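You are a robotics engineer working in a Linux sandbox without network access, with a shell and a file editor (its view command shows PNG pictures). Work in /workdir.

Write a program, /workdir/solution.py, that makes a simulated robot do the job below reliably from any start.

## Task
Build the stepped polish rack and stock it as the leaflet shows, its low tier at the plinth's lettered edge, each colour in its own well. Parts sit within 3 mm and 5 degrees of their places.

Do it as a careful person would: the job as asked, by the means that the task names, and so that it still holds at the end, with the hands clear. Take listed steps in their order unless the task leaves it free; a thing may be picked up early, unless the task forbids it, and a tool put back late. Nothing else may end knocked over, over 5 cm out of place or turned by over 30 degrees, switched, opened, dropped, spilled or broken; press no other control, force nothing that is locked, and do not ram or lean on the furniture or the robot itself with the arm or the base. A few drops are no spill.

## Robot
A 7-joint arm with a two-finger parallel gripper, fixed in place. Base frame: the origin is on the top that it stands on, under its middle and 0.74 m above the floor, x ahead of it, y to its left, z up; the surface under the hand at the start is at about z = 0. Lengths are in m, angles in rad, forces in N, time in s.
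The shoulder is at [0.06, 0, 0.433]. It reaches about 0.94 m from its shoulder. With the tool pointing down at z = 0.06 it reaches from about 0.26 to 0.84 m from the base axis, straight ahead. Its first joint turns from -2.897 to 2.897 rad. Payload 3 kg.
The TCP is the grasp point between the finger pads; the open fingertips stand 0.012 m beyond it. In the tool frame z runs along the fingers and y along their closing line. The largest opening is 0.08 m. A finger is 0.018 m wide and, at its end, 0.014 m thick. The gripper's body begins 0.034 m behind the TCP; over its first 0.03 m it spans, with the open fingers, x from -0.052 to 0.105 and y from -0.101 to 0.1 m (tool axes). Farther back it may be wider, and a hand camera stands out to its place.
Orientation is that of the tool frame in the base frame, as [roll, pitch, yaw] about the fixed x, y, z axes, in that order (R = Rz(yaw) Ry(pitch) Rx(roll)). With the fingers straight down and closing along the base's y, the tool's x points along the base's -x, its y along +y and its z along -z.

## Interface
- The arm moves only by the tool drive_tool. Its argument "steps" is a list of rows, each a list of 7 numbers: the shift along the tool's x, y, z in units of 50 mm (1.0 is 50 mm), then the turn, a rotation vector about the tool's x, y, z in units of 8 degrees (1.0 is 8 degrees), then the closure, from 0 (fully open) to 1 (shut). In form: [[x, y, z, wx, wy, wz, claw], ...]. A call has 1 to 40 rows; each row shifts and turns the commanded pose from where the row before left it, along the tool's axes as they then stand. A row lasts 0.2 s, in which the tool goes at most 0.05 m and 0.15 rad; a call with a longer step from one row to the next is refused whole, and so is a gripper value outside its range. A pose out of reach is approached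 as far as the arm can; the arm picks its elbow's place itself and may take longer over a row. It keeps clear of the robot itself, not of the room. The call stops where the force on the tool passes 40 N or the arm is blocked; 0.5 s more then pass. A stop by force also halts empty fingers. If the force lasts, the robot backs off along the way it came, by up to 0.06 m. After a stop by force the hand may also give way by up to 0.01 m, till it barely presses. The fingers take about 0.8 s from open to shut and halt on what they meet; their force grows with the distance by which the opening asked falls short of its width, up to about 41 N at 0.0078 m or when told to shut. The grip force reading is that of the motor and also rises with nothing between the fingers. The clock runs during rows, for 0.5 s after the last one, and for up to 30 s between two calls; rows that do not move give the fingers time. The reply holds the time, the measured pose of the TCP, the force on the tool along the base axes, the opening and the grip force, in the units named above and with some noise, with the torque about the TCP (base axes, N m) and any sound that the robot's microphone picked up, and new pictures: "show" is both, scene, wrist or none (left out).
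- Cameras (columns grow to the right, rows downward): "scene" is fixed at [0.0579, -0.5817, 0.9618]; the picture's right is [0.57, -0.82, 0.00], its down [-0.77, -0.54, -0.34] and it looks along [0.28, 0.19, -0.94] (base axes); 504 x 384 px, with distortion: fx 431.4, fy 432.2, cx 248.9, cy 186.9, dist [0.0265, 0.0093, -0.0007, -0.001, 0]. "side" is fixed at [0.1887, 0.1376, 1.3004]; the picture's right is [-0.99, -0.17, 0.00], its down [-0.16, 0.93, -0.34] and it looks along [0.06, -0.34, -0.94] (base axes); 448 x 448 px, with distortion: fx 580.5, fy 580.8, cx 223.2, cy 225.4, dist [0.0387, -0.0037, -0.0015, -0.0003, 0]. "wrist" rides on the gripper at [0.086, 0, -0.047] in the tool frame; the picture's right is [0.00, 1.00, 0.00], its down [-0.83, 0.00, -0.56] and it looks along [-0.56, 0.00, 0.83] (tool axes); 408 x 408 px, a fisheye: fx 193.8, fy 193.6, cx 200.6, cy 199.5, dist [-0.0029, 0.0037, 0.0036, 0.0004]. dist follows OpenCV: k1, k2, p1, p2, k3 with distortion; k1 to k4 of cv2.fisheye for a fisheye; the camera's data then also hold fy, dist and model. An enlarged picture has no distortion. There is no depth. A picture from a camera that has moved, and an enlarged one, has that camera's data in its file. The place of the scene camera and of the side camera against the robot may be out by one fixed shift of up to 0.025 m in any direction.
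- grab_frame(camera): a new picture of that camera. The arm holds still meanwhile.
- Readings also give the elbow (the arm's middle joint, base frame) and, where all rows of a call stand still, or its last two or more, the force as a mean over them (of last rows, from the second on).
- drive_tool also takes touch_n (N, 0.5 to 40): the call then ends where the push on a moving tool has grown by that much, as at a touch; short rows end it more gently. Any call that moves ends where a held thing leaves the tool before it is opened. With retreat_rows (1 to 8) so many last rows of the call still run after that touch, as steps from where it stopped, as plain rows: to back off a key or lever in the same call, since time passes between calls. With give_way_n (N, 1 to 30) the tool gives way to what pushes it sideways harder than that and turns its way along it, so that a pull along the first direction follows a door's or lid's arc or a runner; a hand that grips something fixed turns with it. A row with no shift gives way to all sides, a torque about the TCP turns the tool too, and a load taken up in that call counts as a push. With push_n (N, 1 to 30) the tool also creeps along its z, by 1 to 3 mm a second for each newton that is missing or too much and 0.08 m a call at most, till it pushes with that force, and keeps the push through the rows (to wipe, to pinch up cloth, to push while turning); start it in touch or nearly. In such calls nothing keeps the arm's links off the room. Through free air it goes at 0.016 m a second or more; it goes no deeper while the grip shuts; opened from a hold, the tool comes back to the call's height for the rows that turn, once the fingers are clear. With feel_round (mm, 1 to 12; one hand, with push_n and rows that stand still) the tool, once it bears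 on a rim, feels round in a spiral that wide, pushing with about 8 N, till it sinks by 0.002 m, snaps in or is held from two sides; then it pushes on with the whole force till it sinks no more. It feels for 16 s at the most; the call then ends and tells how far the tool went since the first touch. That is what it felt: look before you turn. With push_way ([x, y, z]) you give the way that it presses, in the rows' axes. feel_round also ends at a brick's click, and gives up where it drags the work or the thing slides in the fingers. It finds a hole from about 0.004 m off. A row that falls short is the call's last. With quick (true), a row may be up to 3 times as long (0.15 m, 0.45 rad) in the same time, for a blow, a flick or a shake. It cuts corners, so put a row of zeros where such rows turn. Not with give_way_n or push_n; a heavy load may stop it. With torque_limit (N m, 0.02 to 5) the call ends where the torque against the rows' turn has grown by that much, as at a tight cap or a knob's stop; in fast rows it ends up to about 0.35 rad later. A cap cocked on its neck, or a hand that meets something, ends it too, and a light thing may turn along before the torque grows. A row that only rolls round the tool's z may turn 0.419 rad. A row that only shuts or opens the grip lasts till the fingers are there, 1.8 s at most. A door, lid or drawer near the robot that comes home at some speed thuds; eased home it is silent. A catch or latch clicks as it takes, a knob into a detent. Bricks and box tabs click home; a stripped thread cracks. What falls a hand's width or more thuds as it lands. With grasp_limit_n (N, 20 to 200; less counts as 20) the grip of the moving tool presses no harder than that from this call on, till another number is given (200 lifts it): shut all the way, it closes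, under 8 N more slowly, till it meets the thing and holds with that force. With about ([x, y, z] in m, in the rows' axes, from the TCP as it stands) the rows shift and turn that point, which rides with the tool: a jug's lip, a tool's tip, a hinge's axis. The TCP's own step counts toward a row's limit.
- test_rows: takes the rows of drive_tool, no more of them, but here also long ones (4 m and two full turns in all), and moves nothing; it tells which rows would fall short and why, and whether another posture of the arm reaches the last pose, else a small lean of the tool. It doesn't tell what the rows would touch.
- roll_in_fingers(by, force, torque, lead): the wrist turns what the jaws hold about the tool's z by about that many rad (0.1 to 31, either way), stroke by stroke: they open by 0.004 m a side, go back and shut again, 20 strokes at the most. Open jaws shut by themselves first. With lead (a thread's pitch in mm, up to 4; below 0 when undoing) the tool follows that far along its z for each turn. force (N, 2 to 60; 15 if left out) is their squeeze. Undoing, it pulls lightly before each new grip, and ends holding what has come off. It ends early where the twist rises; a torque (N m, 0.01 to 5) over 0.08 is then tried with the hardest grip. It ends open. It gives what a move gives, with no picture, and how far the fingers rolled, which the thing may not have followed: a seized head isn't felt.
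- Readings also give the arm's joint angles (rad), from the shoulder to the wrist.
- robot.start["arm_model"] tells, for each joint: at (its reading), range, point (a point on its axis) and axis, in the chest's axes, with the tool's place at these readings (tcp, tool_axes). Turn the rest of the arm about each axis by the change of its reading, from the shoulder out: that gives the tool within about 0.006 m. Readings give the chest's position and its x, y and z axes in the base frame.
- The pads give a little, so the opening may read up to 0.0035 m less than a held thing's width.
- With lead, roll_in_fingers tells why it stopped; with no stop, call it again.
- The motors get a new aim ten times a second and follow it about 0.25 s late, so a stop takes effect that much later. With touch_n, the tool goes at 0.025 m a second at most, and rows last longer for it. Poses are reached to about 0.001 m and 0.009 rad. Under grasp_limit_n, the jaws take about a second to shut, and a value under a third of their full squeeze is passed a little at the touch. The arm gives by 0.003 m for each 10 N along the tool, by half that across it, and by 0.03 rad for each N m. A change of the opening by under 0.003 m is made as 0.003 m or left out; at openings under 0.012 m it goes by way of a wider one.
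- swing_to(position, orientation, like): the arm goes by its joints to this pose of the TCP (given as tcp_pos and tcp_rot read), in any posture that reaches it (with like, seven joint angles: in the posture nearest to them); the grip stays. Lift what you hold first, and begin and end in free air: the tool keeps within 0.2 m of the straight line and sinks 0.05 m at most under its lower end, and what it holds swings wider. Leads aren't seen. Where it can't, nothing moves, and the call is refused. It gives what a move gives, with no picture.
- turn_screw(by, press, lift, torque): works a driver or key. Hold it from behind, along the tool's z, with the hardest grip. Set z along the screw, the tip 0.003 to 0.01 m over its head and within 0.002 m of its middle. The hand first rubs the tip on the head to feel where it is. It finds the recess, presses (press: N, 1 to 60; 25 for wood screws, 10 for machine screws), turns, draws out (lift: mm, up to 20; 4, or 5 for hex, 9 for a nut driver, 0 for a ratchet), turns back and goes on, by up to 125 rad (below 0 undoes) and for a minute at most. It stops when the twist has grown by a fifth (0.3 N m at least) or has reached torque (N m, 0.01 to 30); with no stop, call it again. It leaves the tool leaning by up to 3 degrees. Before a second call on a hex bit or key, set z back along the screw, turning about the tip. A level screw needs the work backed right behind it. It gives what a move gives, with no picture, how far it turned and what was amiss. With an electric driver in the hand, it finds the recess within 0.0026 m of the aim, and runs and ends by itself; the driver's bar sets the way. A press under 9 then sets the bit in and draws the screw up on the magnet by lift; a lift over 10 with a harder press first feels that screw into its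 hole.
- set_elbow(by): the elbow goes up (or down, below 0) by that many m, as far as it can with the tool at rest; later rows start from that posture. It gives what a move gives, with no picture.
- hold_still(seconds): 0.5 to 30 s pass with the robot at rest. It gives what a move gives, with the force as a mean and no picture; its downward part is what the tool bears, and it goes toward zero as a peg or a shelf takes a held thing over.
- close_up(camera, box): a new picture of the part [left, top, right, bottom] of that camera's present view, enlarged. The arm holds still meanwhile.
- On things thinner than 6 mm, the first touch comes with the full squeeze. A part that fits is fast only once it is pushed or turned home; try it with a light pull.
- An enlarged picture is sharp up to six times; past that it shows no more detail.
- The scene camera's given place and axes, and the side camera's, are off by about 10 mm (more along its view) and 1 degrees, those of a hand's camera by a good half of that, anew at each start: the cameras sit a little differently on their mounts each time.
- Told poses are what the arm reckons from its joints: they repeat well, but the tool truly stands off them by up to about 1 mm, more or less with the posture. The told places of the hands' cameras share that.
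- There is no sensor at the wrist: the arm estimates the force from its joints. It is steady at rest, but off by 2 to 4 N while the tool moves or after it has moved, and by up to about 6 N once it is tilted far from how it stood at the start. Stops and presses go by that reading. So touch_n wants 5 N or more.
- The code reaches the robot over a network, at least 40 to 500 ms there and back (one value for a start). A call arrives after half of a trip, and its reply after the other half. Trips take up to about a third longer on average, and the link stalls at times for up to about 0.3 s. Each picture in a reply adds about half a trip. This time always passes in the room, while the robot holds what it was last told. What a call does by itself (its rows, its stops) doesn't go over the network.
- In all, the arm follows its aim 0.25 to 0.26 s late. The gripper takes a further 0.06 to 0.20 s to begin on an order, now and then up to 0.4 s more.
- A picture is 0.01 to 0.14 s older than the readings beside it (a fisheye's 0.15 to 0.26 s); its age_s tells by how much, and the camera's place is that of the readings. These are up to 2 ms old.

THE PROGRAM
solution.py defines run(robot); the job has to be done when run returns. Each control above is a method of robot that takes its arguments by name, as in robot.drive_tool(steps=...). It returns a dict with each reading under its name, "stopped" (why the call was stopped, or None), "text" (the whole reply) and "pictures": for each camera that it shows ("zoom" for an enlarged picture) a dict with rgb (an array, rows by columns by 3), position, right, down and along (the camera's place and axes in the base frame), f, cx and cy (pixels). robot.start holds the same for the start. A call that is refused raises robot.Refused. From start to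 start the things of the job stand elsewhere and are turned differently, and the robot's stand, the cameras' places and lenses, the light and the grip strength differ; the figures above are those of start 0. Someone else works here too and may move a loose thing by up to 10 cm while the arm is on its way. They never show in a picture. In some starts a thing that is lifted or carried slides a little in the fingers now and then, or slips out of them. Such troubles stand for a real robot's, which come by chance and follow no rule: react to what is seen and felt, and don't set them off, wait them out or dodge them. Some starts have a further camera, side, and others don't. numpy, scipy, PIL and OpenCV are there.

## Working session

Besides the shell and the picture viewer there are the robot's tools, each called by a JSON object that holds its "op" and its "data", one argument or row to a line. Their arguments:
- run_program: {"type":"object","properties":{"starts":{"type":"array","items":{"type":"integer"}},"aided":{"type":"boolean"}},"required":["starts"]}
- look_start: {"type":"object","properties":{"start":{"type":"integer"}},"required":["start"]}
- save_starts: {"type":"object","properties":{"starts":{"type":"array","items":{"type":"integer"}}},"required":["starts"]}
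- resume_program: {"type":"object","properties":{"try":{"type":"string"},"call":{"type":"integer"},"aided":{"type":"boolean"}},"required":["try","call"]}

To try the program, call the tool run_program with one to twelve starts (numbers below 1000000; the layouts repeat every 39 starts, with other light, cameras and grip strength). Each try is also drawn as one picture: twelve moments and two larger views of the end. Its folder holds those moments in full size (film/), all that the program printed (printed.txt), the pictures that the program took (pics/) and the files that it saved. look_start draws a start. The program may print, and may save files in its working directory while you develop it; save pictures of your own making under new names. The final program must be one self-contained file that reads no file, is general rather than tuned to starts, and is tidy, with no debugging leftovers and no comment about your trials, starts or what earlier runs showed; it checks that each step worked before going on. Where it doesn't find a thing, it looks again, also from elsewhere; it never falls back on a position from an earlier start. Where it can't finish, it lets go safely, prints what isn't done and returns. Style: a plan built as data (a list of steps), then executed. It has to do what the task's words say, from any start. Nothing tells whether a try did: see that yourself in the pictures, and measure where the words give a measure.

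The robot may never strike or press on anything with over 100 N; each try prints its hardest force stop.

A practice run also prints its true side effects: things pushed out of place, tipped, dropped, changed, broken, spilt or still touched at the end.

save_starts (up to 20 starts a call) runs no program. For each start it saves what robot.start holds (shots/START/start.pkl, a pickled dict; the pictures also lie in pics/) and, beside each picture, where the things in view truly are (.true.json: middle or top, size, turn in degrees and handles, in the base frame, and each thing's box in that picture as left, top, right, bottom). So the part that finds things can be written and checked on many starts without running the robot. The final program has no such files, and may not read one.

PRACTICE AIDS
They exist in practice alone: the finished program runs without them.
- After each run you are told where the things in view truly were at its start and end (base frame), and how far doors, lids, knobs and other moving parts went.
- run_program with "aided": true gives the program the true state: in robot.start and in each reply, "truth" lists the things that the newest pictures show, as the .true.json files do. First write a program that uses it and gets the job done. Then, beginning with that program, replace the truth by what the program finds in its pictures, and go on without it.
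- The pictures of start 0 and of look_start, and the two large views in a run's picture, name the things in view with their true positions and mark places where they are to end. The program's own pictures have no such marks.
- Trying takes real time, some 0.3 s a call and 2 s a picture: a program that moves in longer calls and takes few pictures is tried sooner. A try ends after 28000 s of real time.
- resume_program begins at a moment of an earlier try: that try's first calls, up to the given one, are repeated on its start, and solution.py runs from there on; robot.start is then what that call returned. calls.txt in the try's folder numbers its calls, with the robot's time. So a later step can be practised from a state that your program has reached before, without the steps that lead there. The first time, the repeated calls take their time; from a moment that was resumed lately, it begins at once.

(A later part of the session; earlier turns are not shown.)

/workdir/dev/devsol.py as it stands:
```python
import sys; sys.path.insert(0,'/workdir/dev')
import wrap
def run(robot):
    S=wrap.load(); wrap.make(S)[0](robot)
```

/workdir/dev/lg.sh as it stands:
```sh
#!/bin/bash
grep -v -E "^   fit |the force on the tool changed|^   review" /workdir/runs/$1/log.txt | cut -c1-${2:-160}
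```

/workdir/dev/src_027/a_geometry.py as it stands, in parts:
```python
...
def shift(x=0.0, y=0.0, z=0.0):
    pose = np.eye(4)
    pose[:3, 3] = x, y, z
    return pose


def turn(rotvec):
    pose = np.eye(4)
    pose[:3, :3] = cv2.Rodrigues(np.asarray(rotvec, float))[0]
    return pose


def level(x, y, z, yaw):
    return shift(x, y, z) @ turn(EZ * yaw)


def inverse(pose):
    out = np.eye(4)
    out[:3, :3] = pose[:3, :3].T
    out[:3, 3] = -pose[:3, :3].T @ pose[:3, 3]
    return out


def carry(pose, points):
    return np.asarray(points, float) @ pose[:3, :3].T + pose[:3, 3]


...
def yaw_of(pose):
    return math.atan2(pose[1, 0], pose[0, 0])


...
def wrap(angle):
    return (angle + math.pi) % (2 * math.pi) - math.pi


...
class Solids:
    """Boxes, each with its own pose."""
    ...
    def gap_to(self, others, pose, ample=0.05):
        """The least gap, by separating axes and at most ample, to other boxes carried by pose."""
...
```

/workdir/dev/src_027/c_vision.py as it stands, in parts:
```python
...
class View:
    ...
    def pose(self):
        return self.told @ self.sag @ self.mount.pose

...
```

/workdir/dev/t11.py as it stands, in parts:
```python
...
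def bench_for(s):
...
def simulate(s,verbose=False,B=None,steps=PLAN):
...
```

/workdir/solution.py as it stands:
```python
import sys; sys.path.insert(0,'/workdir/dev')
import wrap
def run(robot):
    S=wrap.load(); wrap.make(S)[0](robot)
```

```bash
cd /workdir/dev; export OMP_NUM_THREADS=1; cat > t66.py <<'E'
"""t66.py SEED... : plan fuzzed layouts"""
from t11 import *
def fuzzed(seed):
    rng=np.random.default_rng(seed); s=int(rng.integers(39)); B=bench_for(s); rot=s in (10,21,28,30)
    F=turn(EZ*45*DEG) if rot else np.eye(4)
    G=[b for b in B.loose if b.shape in (TIER,SIDE)]; pl=B.built['plinth']; R=[b for b in B.loose if b.shape is RAIL]; O=[b for b in B.loose if b.shape is BOTTLE]
    ti=sorted([b for b in G if b.shape is TIER],key=lambda b:(inverse(F)@b.pose)[0,3])
    G0=[b.pose for b in G]; p0=pl.pose; c=ti[2].pose[:3,3]*(1,1,0); y0=wrap(yaw_of(inverse(F)@ti[0].pose)*2+math.pi)/2
    stand=Solids([(np.eye(4),[box((-.2,.148),(-.132,.217),(0,.1))])])
    for _ in range(1000):
        M=shift(*c+F[:3,:3]@(rng.uniform(-.012,.006),rng.uniform(-.02,.02),0))@turn(EZ*(np.clip(rng.normal(0,6),-14,14)*DEG-y0))@shift(*-c)
        for b,p in zip(G,G0): b.pose=M@p
        pl.pose=level(*p0[:3,3]+F[:3,:3]@(rng.uniform(-.02,.02),rng.uniform(-.015,.015),0),rng.uniform(-math.pi,math.pi) if rng.random()<.6 else yaw_of(F)-math.pi/2+rng.normal(0,.1))
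        S=lambda L:Solids([(b.pose,b.shape.solids) for b in L]); x=(inverse(F)@pl.pose)[0,3]
        if (.3<x<.368 and S(G).gap_to(PLINTH.body,pl.pose)>.028 and S(R).gap_to(PLINTH.body,pl.pose,.1)>.045 and S(O).gap_to(PLINTH.body,pl.pose)>.012 and stand.gap_to(PLINTH.body,pl.pose)>.01
            and stand.gap_to(TIER.body,ti[0].pose)>.008 and (rot or .181<ti[0].pose[0,3]<.205) and (inverse(F)@np.c_[carry(pl.pose,PLINTH.corners),np.ones(8)].T)[0].max()<.49): break
    else: return fuzzed(seed+100000)
    for b in B.bodies:
        if b.shape is not LEAFLET: b.pose=shift(*rng.normal(0,.0006,3))@b.pose
    B.ground=[B.ground[0]]+[p for b in B.bodies if b.shape is not LEAFLET for p in carry(b.pose,b.shape.corners)]
    return '%d/L%d pl(%.0f,%.0f,%.0f°) t(%.0f,%.0f,%.0f°)'%(seed,s,*pl.pose[:2,3]*1000,yaw_of(pl.pose)/DEG,*ti[0].pose[:2,3]*1000,yaw_of(ti[0].pose)/DEG),B
if __name__=='__main__':
    for seed in map(int,sys.argv[1:]):
        name,B=fuzzed(seed); simulate(name,False,B)
E
time python3 t66.py 1 2; (nice -n 19 python3 t66.py $(seq 3 60) > /tmp/fuzz_a.txt 2>&1 &) ; cp devsol.py ../solution.py; echo "# 028" >> ../solution.py
```

```text
1/L18 pl(335,-371,-87°) t(198,-82,-98°) 15s R:5.0+1.5+0.4/w67,30°/6,6/26,18 top:4.1+2.1+0.4/w67,8°/6,23/11p,11p rl[15,7.5]:7.0+0.3+1.7/w4,2°/10,0/26,29 rm[15,0.0]:1.9+0.8+0.2/w4,2°/0,8/30,27
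2/L32 pl(326,-295,-87°) t(191,-46,-84°) 20s R:4.7+3.2+1.0/w67,25°/16,16/24,8ppp top:4.1+1.4+2.0/w67,8°/40,23/13p,13p rl[15,7.5]:7.0+0.6+1.4/w4,2°/5,0/32,32 rm[15,-3.0]:1.3+0.9+0.3/w4,2°/0,8/29,28
real	0m35.623s
user	0m34.367s
sys	0m1.252s
```

{"op": "run_program", "data": {
  "starts": [119,108,122,85,55,47],
  "aided": true
}}

```text
start 119: the program ran to its end; ended at 405 s after 256 calls; force stops 0; side effects: none; picture: runs/028_start119/film.png
truly, at the start (base frame, m): rack plinth middle [0.326, -0.374, 0.01], turned -9.0 degrees; stepped side middle [0.392, -0.091, 0.066], turned -179.0 degrees; stepped side middle [0.442, -0.09, 0.066], turned -179.0 degrees; rack tier middle [0.19, -0.095, 0.016], turned -89.0 degrees; guard rail middle [0.38, -0.63, 0.026], turned -90.0 degrees; gel polish middle [0.091, -0.562, 0.034], turned -6.0 degrees; gel polish middle [0.323, -0.696, 0.042], turned -90.0 degrees; gel polish middle [0.232, -0.566, 0.042], turned -180.0 degrees; rack tier middle [0.264, -0.093, 0.016], turned -89.0 degrees; guard rail middle [0.415, -0.63, 0.026], turned -90.0 degrees; gel polish middle [0.265, -0.696, 0.042], turned -90.0 degrees; gel polish middle [0.152, -0.616, 0.034], turned 137.0 degrees; gel polish middle [0.323, -0.63, 0.042], turned -90.0 degrees; rack tier middle [0.338, -0.092, 0.016], turned -89.0 degrees; guard rail middle [0.45, -0.63, 0.026], turned -90.0 degrees; gel polish middle [0.265, -0.63, 0.042], turned -90.0 degrees
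truly, at the end (base frame, m): rack plinth middle [0.326, -0.374, 0.01], turned -9.0 degrees; stepped side middle [0.243, -0.36, 0.065], turned -9.0 degrees; stepped side middle [0.41, -0.388, 0.065], turned -9.0 degrees; rack tier middle [0.335, -0.325, 0.119], turned -10.0 degrees; guard rail middle [0.394, -0.63, 0.023], turned -90.0 degrees; gel polish middle [0.091, -0.562, 0.034], turned -6.0 degrees; gel polish middle [0.323, -0.696, 0.042], turned -90.0 degrees; gel polish middle [0.232, -0.566, 0.042], turned -180.0 degrees; rack tier middle [0.326, -0.374, 0.084], turned -10.0 degrees; guard rail middle [0.315, -0.44, 0.063], turned 171.0 degrees; gel polish middle [0.265, -0.696, 0.042], turned -90.0 degrees; gel polish middle [0.152, -0.616, 0.034], turned 137.0 degrees; gel polish middle [0.323, -0.63, 0.042], turned -90.0 degrees; rack tier middle [0.318, -0.424, 0.049], turned -9.0 degrees; guard rail middle [0.323, -0.389, 0.098], turned 170.0 degrees; gel polish middle [0.265, -0.63, 0.042], turned -90.0 degrees
rail of the low tier: the part slipped out of the fingers
rail of the top tier: there is no way to take the part
rail of the top tier: there is no way to take the part
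Not done: rail of the top tier, red bottle, orange bottle, yellow bottle, green bottle, teal bottle, blue bottle, purple bottle, pink bottle, black bottle

start 108: the program ran to its end; ended at 824 s after 562 calls; force stops 0; side effects: none; picture: runs/028_start108/film.png
truly, at the start (base frame, m): rack plinth middle [0.27, 0.218, 0.01], turned 139.0 degrees; stepped side middle [0.094, 0.456, 0.066], turned -134.0 degrees; stepped side middle [0.129, 0.492, 0.066], turned -134.0 degrees; rack tier middle [-0.045, 0.31, 0.016], turned -44.0 degrees; guard rail middle [0.467, 0.071, 0.026], turned -45.0 degrees; gel polish middle [0.344, -0.052, 0.042], turned -45.0 degrees; gel polish middle [0.473, -0.016, 0.042], turned -45.0 degrees; gel polish middle [0.327, -0.002, 0.042], turned -40.0 degrees; rack tier middle [0.006, 0.363, 0.016], turned -44.0 degrees; guard rail middle [0.492, 0.096, 0.026], turned -45.0 degrees; gel polish middle [0.432, -0.057, 0.042], turned -45.0 degrees; gel polish middle [0.25, -0.096, 0.014], turned -68.0 degrees; gel polish middle [0.443, 0.032, 0.042], turned 163.0 degrees; rack tier middle [0.057, 0.417, 0.016], turned -44.0 degrees; guard rail middle [0.516, 0.12, 0.026], turned -45.0 degrees; gel polish middle [0.385, -0.011, 0.042], turned -45.0 degrees
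truly, at the end (base frame, m): rack plinth middle [0.27, 0.218, 0.01], turned 139.0 degrees; stepped side middle [0.335, 0.162, 0.065], turned 139.0 degrees; stepped side middle [0.206, 0.273, 0.065], turned 139.0 degrees; rack tier middle [0.27, 0.218, 0.084], turned 139.0 degrees; guard rail middle [0.281, 0.23, 0.098], turned 140.0 degrees; gel polish middle [0.336, 0.222, 0.079], turned 20.0 degrees; gel polish middle [0.301, 0.252, 0.079], turned 19.0 degrees; gel polish middle [0.266, 0.284, 0.079], turned 25.0 degrees; rack tier middle [0.303, 0.255, 0.049], turned 139.0 degrees; guard rail middle [0.314, 0.267, 0.063], turned -41.0 degrees; gel polish middle [0.304, 0.185, 0.114], turned 4.0 degrees; gel polish middle [0.268, 0.215, 0.114], turned 57.0 degrees; gel polish middle [0.232, 0.245, 0.114], turned -147.0 degrees; rack tier middle [0.237, 0.181, 0.118], turned 139.0 degrees; guard rail middle [0.247, 0.194, 0.133], turned 139.0 degrees; gel polish middle [0.271, 0.148, 0.149], turned 9.0 degrees
The rack is built and stocked.

start 122: the program ran to its end; ended at 774 s after 561 calls; force stops 0; side effects: none; picture: runs/028_start122/film.png
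truly, at the start (base frame, m): rack plinth middle [0.328, -0.317, 0.01], turned -144.0 degrees; stepped side middle [0.405, -0.04, 0.066], turned -180.0 degrees; stepped side middle [0.455, -0.04, 0.066], turned -180.0 degrees; rack tier middle [0.203, -0.04, 0.016], turned -90.0 degrees; guard rail middle [0.38, -0.58, 0.026], turned -90.0 degrees; gel polish middle [0.128, -0.544, 0.034], turned -88.0 degrees; gel polish middle [0.323, -0.646, 0.042], turned -90.0 degrees; gel polish middle [0.265, -0.514, 0.042], turned -90.0 degrees; rack tier middle [0.277, -0.04, 0.016], turned -90.0 degrees; guard rail middle [0.415, -0.58, 0.026], turned -90.0 degrees; gel polish middle [0.253, -0.658, 0.042], turned -135.0 degrees; gel polish middle [0.207, -0.514, 0.042], turned -90.0 degrees; gel polish middle [0.323, -0.58, 0.042], turned -90.0 degrees; rack tier middle [0.351, -0.04, 0.016], turned -90.0 degrees; guard rail middle [0.45, -0.58, 0.026], turned -90.0 degrees; gel polish middle [0.257, -0.585, 0.042], turned 158.0 degrees
truly, at the end (base frame, m): rack plinth middle [0.328, -0.317, 0.01], turned -144.0 degrees; stepped side middle [0.397, -0.267, 0.065], turned -144.0 degrees; stepped side middle [0.259, -0.367, 0.065], turned -144.0 degrees; rack tier middle [0.357, -0.357, 0.118], turned -144.0 degrees; guard rail middle [0.318, -0.303, 0.098], turned -144.0 degrees; gel polish middle [0.339, -0.253, 0.079], turned -155.0 degrees; gel polish middle [0.302, -0.281, 0.079], turned -53.0 degrees; gel polish middle [0.263, -0.309, 0.079], turned 10.0 degrees; rack tier middle [0.328, -0.316, 0.084], turned -144.0 degrees; guard rail middle [0.289, -0.264, 0.063], turned 36.0 degrees; gel polish middle [0.368, -0.292, 0.114], turned -70.0 degrees; gel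 polish middle [0.33, -0.319, 0.114], turned -37.0 degrees; gel polish middle [0.292, -0.347, 0.114], turned -53.0 degrees; rack tier middle [0.299, -0.277, 0.049], turned -144.0 degrees; guard rail middle [0.347, -0.344, 0.133], turned 36.0 degrees; gel polish middle [0.397, -0.333, 0.149], turned 134.0 degrees
right side: the part slipped out of the fingers
The rack is built and stocked.

start 85: the program ran to its end; ended at 349 s after 171 calls; force stops 0; side effects: none; picture: runs/028_start85/film.png
truly, at the start (base frame, m): rack plinth middle [0.354, -0.279, 0.01], turned 80.0 degrees; stepped side middle [0.401, 0.002, 0.066], turned 174.0 degrees; stepped side middle [0.45, -0.003, 0.066], turned 174.0 degrees; rack tier middle [0.2, 0.023, 0.016], turned -96.0 degrees; guard rail middle [0.384, -0.534, 0.026], turned -88.0 degrees; gel polish middle [0.211, -0.54, 0.042], turned -88.0 degrees; gel polish middle [0.315, -0.605, 0.042], turned -97.0 degrees; gel polish middle [0.267, -0.472, 0.042], turned -88.0 degrees; rack tier middle [0.273, 0.015, 0.016], turned -96.0 degrees; guard rail middle [0.419, -0.533, 0.026], turned -88.0 degrees; gel polish middle [0.261, -0.594, 0.042], turned -136.0 degrees; gel polish middle [0.209, -0.474, 0.042], turned -88.0 degrees; gel polish middle [0.327, -0.536, 0.042], turned -88.0 degrees; rack tier middle [0.347, 0.008, 0.016], turned -96.0 degrees; guard rail middle [0.454, -0.532, 0.026], turned -88.0 degrees; gel polish middle [0.269, -0.538, 0.042], turned -88.0 degrees
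truly, at the end (base frame, m): rack plinth middle [0.354, -0.279, 0.01], turned 80.0 degrees; stepped side middle [0.34, -0.363, 0.065], turned 80.0 degrees; stepped side middle [0.368, -0.196, 0.065], turned 80.0 degrees; rack tier middle [0.199, 0.023, 0.016], turned -96.0 degrees; guard rail middle [0.384, -0.534, 0.026], turned -88.0 degrees; gel polish middle [0.211, -0.54, 0.042], turned -88.0 degrees; gel polish middle [0.315, -0.605, 0.042], turned -97.0 degrees; gel polish middle [0.267, -0.472, 0.042], turned -88.0 degrees; rack tier middle [0.354, -0.28, 0.084], turned 80.0 degrees; guard rail middle [0.419, -0.533, 0.026], turned -88.0 degrees; gel polish middle [0.261, -0.594, 0.042], turned -136.0 degrees; gel polish middle [0.209, -0.474, 0.042], turned -88.0 degrees; gel polish middle [0.327, -0.536, 0.042], turned -88.0 degrees; rack tier middle [0.403, -0.288, 0.049], turned 80.0 degrees; guard rail middle [0.454, -0.532, 0.026], turned -88.0 degrees; gel polish middle [0.269, -0.538, 0.042], turned -88.0 degrees
top tier: the arm falls short (out of reach)
top tier: the arm falls short (out of reach)
top tier: the arm falls short (out of reach)
top tier: the arm falls short (out of reach)
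top tier: the arm falls short (out of reach)
top tier: the arm falls short (out of reach)
another viewpoint is needed: the arm falls short (out of reach)
another viewpoint is needed: the arm falls short (out of reach)
another viewpoint is needed: the arm falls short (out of reach)
another viewpoint is needed: the arm falls short (out of reach)
another viewpoint is needed: the arm falls short (out of reach)
another viewpoint is needed: the arm falls short (out of reach)
another viewpoint is needed: the arm falls short (out of reach)
another viewpoint is needed: the arm falls short (out of reach)
another viewpoint is needed: the arm falls short (out of reach)
EXC nalg.norm((part.place - view.pose[:3, 3])[:2]) for view in views) < 0.2:
       ~~~^^^^^^^^^^^^^^^^^^^^^^^^^^^^^^^^^^^^^^^^^^^^^^^^^^^^^^^^^^^^^^^^^^^^^^^
ValueError: min() iterable argument is empty

start 55: the program ran to its end; ended at 1165 s after 779 calls; force stops 0; side effects: none; picture: runs/028_start55/film.png
truly, at the start (base frame, m): rack plinth middle [0.316, -0.379, 0.01], turned -86.0 degrees; stepped side middle [0.403, -0.098, 0.066], turned 176.0 degrees; stepped side middle [0.453, -0.101, 0.066], turned 176.0 degrees; rack tier middle [0.202, -0.085, 0.016], turned -94.0 degrees; guard rail middle [0.38, -0.63, 0.026], turned -90.0 degrees; gel polish middle [0.092, -0.561, 0.034], turned 75.0 degrees; gel polish middle [0.346, -0.718, 0.042], turned 136.0 degrees; gel polish middle [0.272, -0.551, 0.042], turned 110.0 degrees; rack tier middle [0.275, -0.09, 0.016], turned -94.0 degrees; guard rail middle [0.415, -0.63, 0.026], turned -90.0 degrees; gel polish middle [0.265, -0.696, 0.042], turned -90.0 degrees; gel polish middle [0.207, -0.564, 0.042], turned -90.0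 degrees; gel polish middle [0.31, -0.666, 0.042], turned 154.0 degrees; rack tier middle [0.349, -0.095, 0.016], turned -94.0 degrees; guard rail middle [0.45, -0.63, 0.026], turned -90.0 degrees; gel polish middle [0.265, -0.63, 0.042], turned -90.0 degrees
truly, at the end (base frame, m): rack plinth middle [0.315, -0.379, 0.01], turned -86.0 degrees; stepped side middle [0.308, -0.295, 0.065], turned -86.0 degrees; stepped side middle [0.321, -0.464, 0.065], turned -86.0 degrees; rack tier middle [0.365, -0.376, 0.118], turned -86.0 degrees; guard rail middle [0.298, -0.38, 0.098], turned -86.0 degrees; gel polish middle [0.264, -0.337, 0.079], turned -101.0 degrees; gel polish middle [0.267, -0.384, 0.079], turned -143.0 degrees; gel polish middle [0.271, -0.431, 0.079], turned -153.0 degrees; rack tier middle [0.314, -0.379, 0.084], turned -86.0 degrees; guard rail middle [0.35, -0.376, 0.133], turned -86.0 degrees; gel polish middle [0.313, -0.332, 0.114], turned -75.0 degrees; gel polish middle [0.317, -0.379, 0.114], turned -56.0 degrees; gel polish middle [0.32, -0.426, 0.114], turned 173.0 degrees; rack tier middle [0.264, -0.384, 0.049], turned -86.0 degrees; guard rail middle [0.248, -0.385, 0.063], turned -86.0 degrees; gel polish middle [0.366, -0.328, 0.149], turned -113.0 degrees
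pink bottle: the rack is not where it was
The rack is built and stocked.

start 47: the program ran to its end; ended at 808 s after 547 calls; force stops 0; side effects: none; picture: runs/028_start47/film.png
truly, at the start (base frame, m): rack plinth middle [0.326, -0.123, 0.01], turned -89.0 degrees; stepped side middle [0.386, 0.154, 0.066], turned 173.0 degrees; stepped side middle [0.435, 0.148, 0.066], turned 173.0 degrees; rack tier middle [0.185, 0.177, 0.016], turned -97.0 degrees; guard rail middle [0.38, -0.38, 0.026], turned -90.0 degrees; gel polish middle [0.194, -0.372, 0.042], turned 13.0 degrees; gel polish middle [0.321, -0.472, 0.042], turned -105.0 degrees; gel polish middle [0.265, -0.314, 0.042], turned -90.0 degrees; rack tier middle [0.258, 0.169, 0.016], turned -97.0 degrees; guard rail middle [0.415, -0.38, 0.026], turned -90.0 degrees; gel polish middle [0.265, -0.446, 0.042], turned -90.0 degrees; gel polish middle [0.207, -0.314, 0.042], turned -90.0 degrees; gel polish middle [0.319, -0.362, 0.042], turned 72.0 degrees; rack tier middle [0.332, 0.16, 0.016], turned -97.0 degrees; guard rail middle [0.45, -0.38, 0.026], turned -90.0 degrees; gel polish middle [0.265, -0.38, 0.042], turned -90.0 degrees
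truly, at the end (base frame, m): rack plinth middle [0.338, -0.123, 0.01], turned -90.0 degrees; stepped side middle [0.339, -0.208, 0.065], turned -90.0 degrees; stepped side middle [0.337, -0.038, 0.065], turned -90.0 degrees; rack tier middle [0.389, -0.124, 0.118], turned -90.0 degrees; guard rail middle [0.323, -0.124, 0.098], turned -90.0 degrees; gel polish middle [0.293, -0.077, 0.079], turned -60.0 degrees; gel polish middle [0.293, -0.124, 0.079], turned 153.0 degrees; gel polish middle [0.293, -0.171, 0.079], turned -16.0 degrees; rack tier middle [0.339, -0.124, 0.084], turned -90.0 degrees; guard rail middle [0.273, -0.124, 0.063], turned 90.0 degrees; gel polish middle [0.343, -0.077, 0.114], turned 18.0 degrees; gel polish middle [0.344, -0.123, 0.114], turned -14.0 degrees; gel polish middle [0.343, -0.171, 0.114], turned -63.0 degrees; rack tier middle [0.289, -0.123, 0.049], turned -90.0 degrees; guard rail middle [0.373, -0.124, 0.133], turned -90.0 degrees; gel polish middle [0.393, -0.077, 0.149], turned -87.0 degrees
The rack is built and stocked.
```

```bash
cd /workdir; dev/lg.sh 028_start119 190 | sed -n '/STEP rail of the low/,$p' | grep -v "off goal" | head -80; echo; dev/lg.sh 028_start85 190 | sed -n '/STEP top tier/,$p' | head -60
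```

```text
STEP rail of the low tier #160 t=287
  take #160 t=287 rail  [ 381.54 -629.65   26.26] w 5 tool z [ 0.   -0.09 -1.  ] at [15.    0.65 41.97] cost 0.5 1.5 [-1.11  1.01  0.02  1.35 -0.13  0.83 -2.59]
   confirm [-1.37 -0.78 -0.21] 0.87 
   #171 drive_tool t=304 F=[0.3, 1.0, -0.9] w=0.0 stopped in row 4: the held thing left the tool; the commanded pose is now the me at [0.381, -0.6457, 0.0696] []
PRINT rail of the low tier: the part slipped out of the fingers
STEP rail of the low tier #172 t=306
   TRUTH guard rail [ 395. -630.   23.] yaw -90.0 tilt 90 [0.02, 0.025] nearest known 22 mm
   TRUTH guard rail [ 417. -630.   26.] yaw -90.0 tilt 7 [0.008, 0.045] nearest known 1 mm
STEP rail of the low tier #181 t=323
   rack share 0.83 of 3835
   seated? low tier [ 0.01 -0.03 -0.06 11.23 -1.98  1.95] 0.90 1088
   seated? middle tier [-0.15  0.6  -0.07  0.59 -1.43 -0.28] 0.98 1232
   seated? top tier [ 0.46 -0.06  0.01  4.95 -2.14 -2.09] 0.98 930
STEP rail of the low tier #189 t=332
  take #189 t=332 rail  [ 416.64 -629.31   26.53] w 5 tool z [ 0.   -0.09 -1.  ] at [15.    0.65 41.97] cost 0.5 1.5 [-1.04  1.06 -0.02  1.24 -0.08  0.88 -2.59]
   confirm [ 1.75 -1.38 -0.18] 0.68 
   took w 4.1 F 42.8
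   grip slid [ 1.55  0.55 -0.95 92.97 -4.3   1.49] w 4.1 sup 0.91
   rack share 0.77 of 1251
   lowered: short 3.7 [1.0, 0.4, 1.9]
   grip slid [ 1.99  0.54 -0.92 87.28 -0.56  0.69] w 4.1 sup 0.70
   is_in False 3.7 [ 0.49 -0.71  3.9 ] [ 0.55 -0.39  3.26]
   #217 TILT of rail at 63: 0
   rack share 0.69 of 1408
   seated? rail of the low tier [ 0.67  0.45 -0.44 14.74 -7.2  -2.37] 0.87 162
STEP rail of the middle tier #224 t=368
  take #224 t=368 rail  [ 448.66 -628.98   26.53] w 5 tool z [ 0.    0.09 -1.  ] at [15.   0.  34.5] cost 1.5 0.4 [-1.05  1.09  0.01  1.24  0.09  0.78 -2.67]
   confirm [ 1.5  -2.35  0.03] 0.67 
   took w 4.1 F 42.8
   #237 TILT of rail at 133: 0
   grip slid [  2.18  -0.05  -0.93 -56.67  -1.64   1.98] w 4.1 sup 0.92
   rack share 0.73 of 1226
   #244 TILT of rail at 98: 0
   lowered: short -0.8 [2.2, 0.1, 0.0]
   rack share 0.64 of 1522
   seated? rail of the middle tier [  0.44   0.71  -0.42  -3.47 -10.94 -14.32] 0.89 141
STEP rail of the top tier #253 t=399
PRINT rail of the top tier: there is no way to take the part
STEP rail of the top tier #253 t=399
PRINT rail of the top tier: there is no way to take the part
PRINT Not done: rail of the top tier, red bottle, orange bottle, yellow bottle, green bottle, teal bottle, blue bottle, purple bottle, pink bottle, black bottle
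goal errors (50, 90, 99 %) [[0.500317323804588, 0.9965011663742636, 1.2321472626502792], [3.275010120383834, 5.437823518707714, 6.661033112683376]]
real 1071 s, cpu 116, rss 683 MB, clock 405, calls 254

STEP top tier #133 t=285
  take #133 t=285 tier  [199.45  22.83  16.45] w 67 tool z [ 0.   -0.14 -0.99] at [-0.    5.67 19.38] cost 1.7 0.6 [ 0.51  0.44 -0.    2.89  2.28  0.11  1.47]
   #135 swing_to REFUSED it found no way there; nothing moved from [-0.705, 0.14, -0.084, 2.611, 0.36, 0.541, 0.63] to [0.506, 0.436, -0.003, 2.89, 2.275, 0.107, 1.467]
   #136 swing_to REFUSED it found no way there; nothing moved from [-0.112, 0.288, -0.033, 2.751, 1.319, 0.321, 1.047] to [0.506, 0.436, -0.003, 2.89, 2.275, 0.107, 1.467]
   #137 swing_to REFUSED it found no way there; nothing moved from [0.194, 0.361, -0.014, 2.82, 1.798, 0.211, 1.264] to [0.506, 0.436, -0.003, 2.89, 2.275, 0.107, 1.467]
   #139 off goal by 1.0 mm 0.006 rad [ 0.86  0.54 -0.19] [0.41 0.44 0.05 2.87 2.33 0.08 1.37]
   confirm [ 0.25 -0.14 -0.24] 0.99 
   #143 off goal by 1.2 mm 0.006 rad [ 1.1  -0.05 -0.47] [ 0.51  0.57 -0.05  2.81  2.4   0.16  1.29]
   #144 off goal by 1.6 mm 0.007 rad [ 1.53 -0.28 -0.13] [ 0.56  0.68 -0.09  2.75  2.45  0.22  1.25]
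   #146 off goal by 1.0 mm 0.005 rad [-0.42  0.84  0.35] [ 0.58  0.71 -0.1   2.74  2.48  0.24  1.24]
   #148 off goal by 3.9 mm 0.003 rad [0.46 0.6  3.86] [0.44 0.46 0.02 2.86 2.36 0.09 1.34]
   took w 63.7 F 40.9
   #149 off goal by 25.0 mm 0.002 rad [ 3.18  0.09 24.8 ] [0.44 0.46 0.02 2.86 2.36 0.09 1.34]
PRINT top tier: the arm falls short (out of reach)
STEP top tier #149 t=311
   #150 off goal by 24.3 mm 0.000 rad [ 3.47 -0.05 24.05] [0.44 0.46 0.03 2.86 2.36 0.09 1.35]
PRINT top tier: the arm falls short (out of reach)
STEP top tier #150 t=313
   #151 off goal by 25.0 mm 0.000 rad [ 3.37 -0.03 24.77] [0.44 0.46 0.03 2.86 2.36 0.09 1.35]
PRINT top tier: the arm falls short (out of reach)
STEP top tier #151 t=314
   #152 off goal by 25.0 mm 0.000 rad [ 3.46 -0.04 24.76] [0.44 0.46 0.03 2.86 2.36 0.09 1.35]
PRINT top tier: the arm falls short (out of reach)
STEP top tier #152 t=315
   #153 off goal by 25.0 mm 0.000 rad [ 3.46 -0.04 24.76] [0.44 0.46 0.03 2.86 2.36 0.09 1.35]
PRINT top tier: the arm falls short (out of reach)
STEP top tier #153 t=317
   #154 off goal by 25.0 mm 0.000 rad [ 3.46 -0.04 24.76] [0.44 0.46 0.03 2.86 2.36 0.09 1.35]
PRINT top tier: the arm falls short (out of reach)
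   #155 off goal by 25.0 mm 0.000 rad [ 3.46 -0.04 24.76] [0.44 0.46 0.03 2.86 2.36 0.09 1.35]
STEP top tier #158 t=326
   #159 off goal by 28.1 mm 0.002 rad [ 4.06  0.6  27.81] [0.46 0.48 0.01 2.85 2.38 0.1  1.33]
PRINT another viewpoint is needed: the arm falls short (out of reach)
   #160 off goal by 25.3 mm 0.002 rad [ 3.47 -0.21 25.06] [0.45 0.48 0.01 2.85 2.38 0.1  1.33]
PRINT another viewpoint is needed: the arm falls short (out of reach)
   #161 off goal by 25.0 mm 0.000 rad [ 3.49 -0.09 24.76] [0.45 0.48 0.01 2.85 2.38 0.1  1.33]
PRINT another viewpoint is needed: the arm falls short (out of reach)
   #162 off goal by 25.0 mm 0.000 rad [ 3.49 -0.09 24.76] [0.45 0.48 0.01 2.85 2.38 0.1  1.33]
PRINT another viewpoint is needed: the arm falls short (out of reach)
   #163 off goal by 25.0 mm 0.000 rad [ 3.49 -0.09 24.76] [0.45 0.48 0.01 2.85 2.38 0.1  1.33]
PRINT another viewpoint is needed: the arm falls short (out of reach)
   #164 off goal by 25.0 mm 0.000 rad [ 3.49 -0.09 24.76] [0.45 0.48 0.01 2.85 2.38 0.1  1.33]
PRINT another viewpoint is needed: the arm falls short (out of reach)
   #165 off goal by 25.0 mm 0.000 rad [ 3.49 -0.09 24.76] [0.45 0.48 0.01 2.85 2.38 0.1  1.33]
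PRINT another viewpoint is needed: the arm falls short (out of reach)
   #166 off goal by 25.0 mm 0.000 rad [ 3.49 -0.09 24.76] [0.45 0.48 0.01 2.85 2.38 0.1  1.33]
PRINT another viewpoint is needed: the arm falls short (out of reach)
   #167 off goal by 25.0 mm 0.000 rad [ 3.49 -0.09 24.76] [0.45 0.48 0.01 2.85 2.38 0.1  1.33]
PRINT another viewpoint is needed: the arm falls short (out of reach)
   TRUTH rack tier [199.  23.  16.] yaw -96.0 tilt 0 [0.008, 0.023] nearest known 346 mm
Traceback (most recent call last):
  File "/workdir/dev/wrap.py", line 103, in run
    try: (after or S.run)(r)
         ~~~~~~~~~~~~~~~~^^^
  File "program.py", line 2348, in run
    job.perform(step)
    ~~~~~~~~~~~^^^^^^
  File "program.py", line 2328, in perform
    self.persist(step.name, lambda: self.attempt(step), lambda: step not in self.ready())
    ~~~~~~~~~~~~^^^^^^^^^^^^^^^^^^^^^^^^^^^^^^^^^^^^^^^^^^^^^^^^^^^^^^^^^^^^^^^^^^^^^^^^^
```

```bash
cd /workdir; cut -c1-330 /tmp/fuzz_a.txt | grep -E "FAIL|HIND|Error"; wc -l /tmp/fuzz_a.txt; dev/lg.sh 028_start55 190 | grep -B12 -A25 "rack is not where" | grep -v "off goal"; tail -qn1 runs/028*/log.txt
```

```text
4/L28 pl(284,227,-44°) t(-48,328,-41°) 179s rl[15,7.5]:7.0+0.3+2.3/w4,2°/8,0/33,7pp rm[15,-3.0]:1.3+1.3+0.8/w4,2°/0,8/18p,17p rt[15,0.0]:1.9+2.7+0.2/w4,2°/-3,11/12p,28 HIND HIND HIND HIND HIND HIND red bottle:FAIL tea:0.0+0.2+0.8/w15,0°/24,6/36,3p
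8/L28 pl(290,227,-41°) t(-54,335,-52°) 166s rl[15,7.5]:7.0+0.2+2.2/w4,2°/10,0/26,6pp rm[15,-3.0]:1.3+1.2+0.6/w4,2°/0,8/18p,27 rt[15,0.0]:1.9+2.6+0.2/w4,2°/-3,11/34,28 HIND HIND HIND HIND HIND HIND red bottle:FAIL
10/L30 pl(271,204,-90°) t(-55,323,-56°) 94s low:4.1+0.9+1.1/w67,8°/35,14/21p,17p rl[15,7.5]:7.0+0.4+2.2/w4,2°/9,0/29,15p rt[0,7.5]:9.2+1.8+0.7/w4,2°/-2,18/12p,34 ora:0.2+0.3+1.2/w15,15°/12,5/27,4pp HIND HIND HIND HIND HIND HIND yellow bottle:FAIL blu:0.2+0.4+1.7/w15,15°/32,5/28,4p
12/L23 pl(314,-127,-98°) t(187,134,-86°) 105s rig:0.0+0.3+0.3/w10,0°/50,50/5p,32 mid:0.6+3.2+0.5/w47,12°/1,18/26p,16p R:4.7+1.5+0.2/w67,25°/16,16/31p,8 top:4.0+1.7+1.3/w67,0°/38,23/31,27pp HIND HIND HIND HIND HIND HIND rail of the low tier:FAIL rt[15,-3.0]:1.3+1.3+0.5/w4,2°/0,8/11p,25 yel:0.1+0.4+1.8/w15,10°/33,5/31p,4p
17/L28 pl(288,223,-47°) t(-45,337,-53°) 143s rl[15,7.5]:7.0+0.3+2.3/w4,2°/8,0/31,5pp rm[15,-3.0]:1.3+1.3+0.8/w4,2°/0,8/18p,17pp rt[15,0.0]:1.9+2.0+0.2/w4,2°/-2,11/12p,29 HIND HIND HIND HIND HIND HIND red bottle:FAIL tea:0.0+0.2+0.8/w15,0°/24,6/36,3p
37/L6 pl(313,1,-91°) t(193,255,-91°) 188s low:4.0+0.3+1.4/w67,0°/28,14/41,17pp top:1.1+0.5+2.4/w47,12°/29,22/27,5p rail of the low tier:FAIL rm[-1,-2.9]:3.4+1.7+2.5/w4,12°/-1,7/5,7p rt[-1,-2.9]:6.4+1.4+1.6/w4,12°/-6,7/10pp,18p red:0.1+1.1+3.0/w15,10°/13,12/13p,4pp HIND HIND HIND HIND HIND HIND orange bottle:FAIL yel:0.1+0.2+3.4/
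59/L30 pl(274,209,-95°) t(-60,321,-45°) 50s rl[15,7.5]:7.0+0.3+2.2/w4,2°/9,0/30,14p rt[15,7.5]:7.0+2.2+1.1/w4,2°/-3,18/13p,21p ora:0.2+0.2+1.1/w15,15°/16,5/26,4pp HIND yel:0.2+0.2+2.8/w15,15°/14,5/12p,4pp blu:0.2+0.4+1.6/w15,15°/32,5/29,4p
58 /tmp/fuzz_a.txt
   grip slid [ 1.23  0.    1.76 -1.29  1.33 -0.03] w 14.1 sup 0.84
   is_in True 2.2 [0.19 1.36 0.55] [0.19 1.36 0.55]
   rack share 0.48 of 655
   seated? purple bottle [ -0.72  -0.55  -0.16 -10.26   1.65  -1.06] 0.70 108
STEP pink bottle #698 t=1067
  take #698 t=1067 bottle pink [ 138.79 -685.37   34.23] w 15 tool z [ 0. -0. -1.] at [ 0.  0. 57.] cost 0.3 0.4 [-1.45  0.88 -0.    1.58  0.01  0.68  1.68]
   confirm [0.87 1.33 0.28] 0.76 0.59
   took w 14.1 F 40.9
   grip slid [ 1.59  0.01  1.4  -7.77  6.05 -0.36] w 14.1 sup 0.93
   rack share 0.43 of 686
PRINT pink bottle: the rack is not where it was
STEP pink bottle #716 t=1091
   rack share 0.60 of 2304
   grip slid [ 1.58  0.01  1.58 -4.63 10.34 -0.54] w 14.1 sup 0.86
   rack share 0.65 of 676
   lowered: short 2.3 [0.4, 0.3, 1.3]
   grip slid [ 1.58  0.01  1.28 -4.79 23.52 -0.38] w 14.1 sup 0.92
   is_in True 2.3 [-0.07 -2.24  0.71] [-0.07 -2.24  0.71]
   rack share 0.62 of 538
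   seated? pink bottle [ 0.48 -0.58 -0.17 -5.23 10.88  1.  ] 0.81 108
STEP black bottle #742 t=1120
  take #742 t=1120 bottle black [ 343.33 -569.5    42.38] w 15 tool z [ 0. -0. -1.] at [ 0.  0. 57.] cost 0.2 0.3 [-1.11  0.74 -0.    1.84  0.    0.56 -2.17]
   confirm [ 0.29  0.04 -0.19] 0.76 0.83
   took w 14.1 F 40.8
   grip slid [ 1.56 -0.    1.69  1.94  2.28  1.09] w 14.1 sup 0.83
   rack share 0.62 of 652
   lowered: short 1.5 [0.9, -0.6, 0.5]
   rack share 0.61 of 584
   seated? black bottle [  0.19  -0.56  -0.17 -17.13  11.19   1.65] 0.81 108
   rack share 0.63 of 2706
   seated? rail of the low tier [  0.62  -0.58  -0.58 -40.27  11.82   5.46] 0.87 462
   seated? rail of the middle tier [ -0.83  -0.63  -1.05 -53.8   -9.67  -4.9 ] 0.98 529
   seated? rail of the top tier [ -0.41  -0.22  -0.16 -90.89 -11.9  -14.61] 0.97 266
   seated? red bottle [ 0.76 -0.19 -0.62 -2.06  5.08  0.6 ] 0.76 318
   seated? orange bottle [ 0.66 -0.53  0.16 -2.19 -0.65 -1.09] 0.79 428
real 1906 s, cpu 182, rss 679 MB, clock 824, calls 553
real 1071 s, cpu 116, rss 683 MB, clock 405, calls 254
real 1826 s, cpu 148, rss 689 MB, clock 774, calls 561
real 2048 s, cpu 191, rss 736 MB, clock 808, calls 547
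real 2865 s, cpu 381, rss 957 MB, clock 1165, calls 777
real 853 s, cpu 110, rss 681 MB, clock 349, calls 167
```

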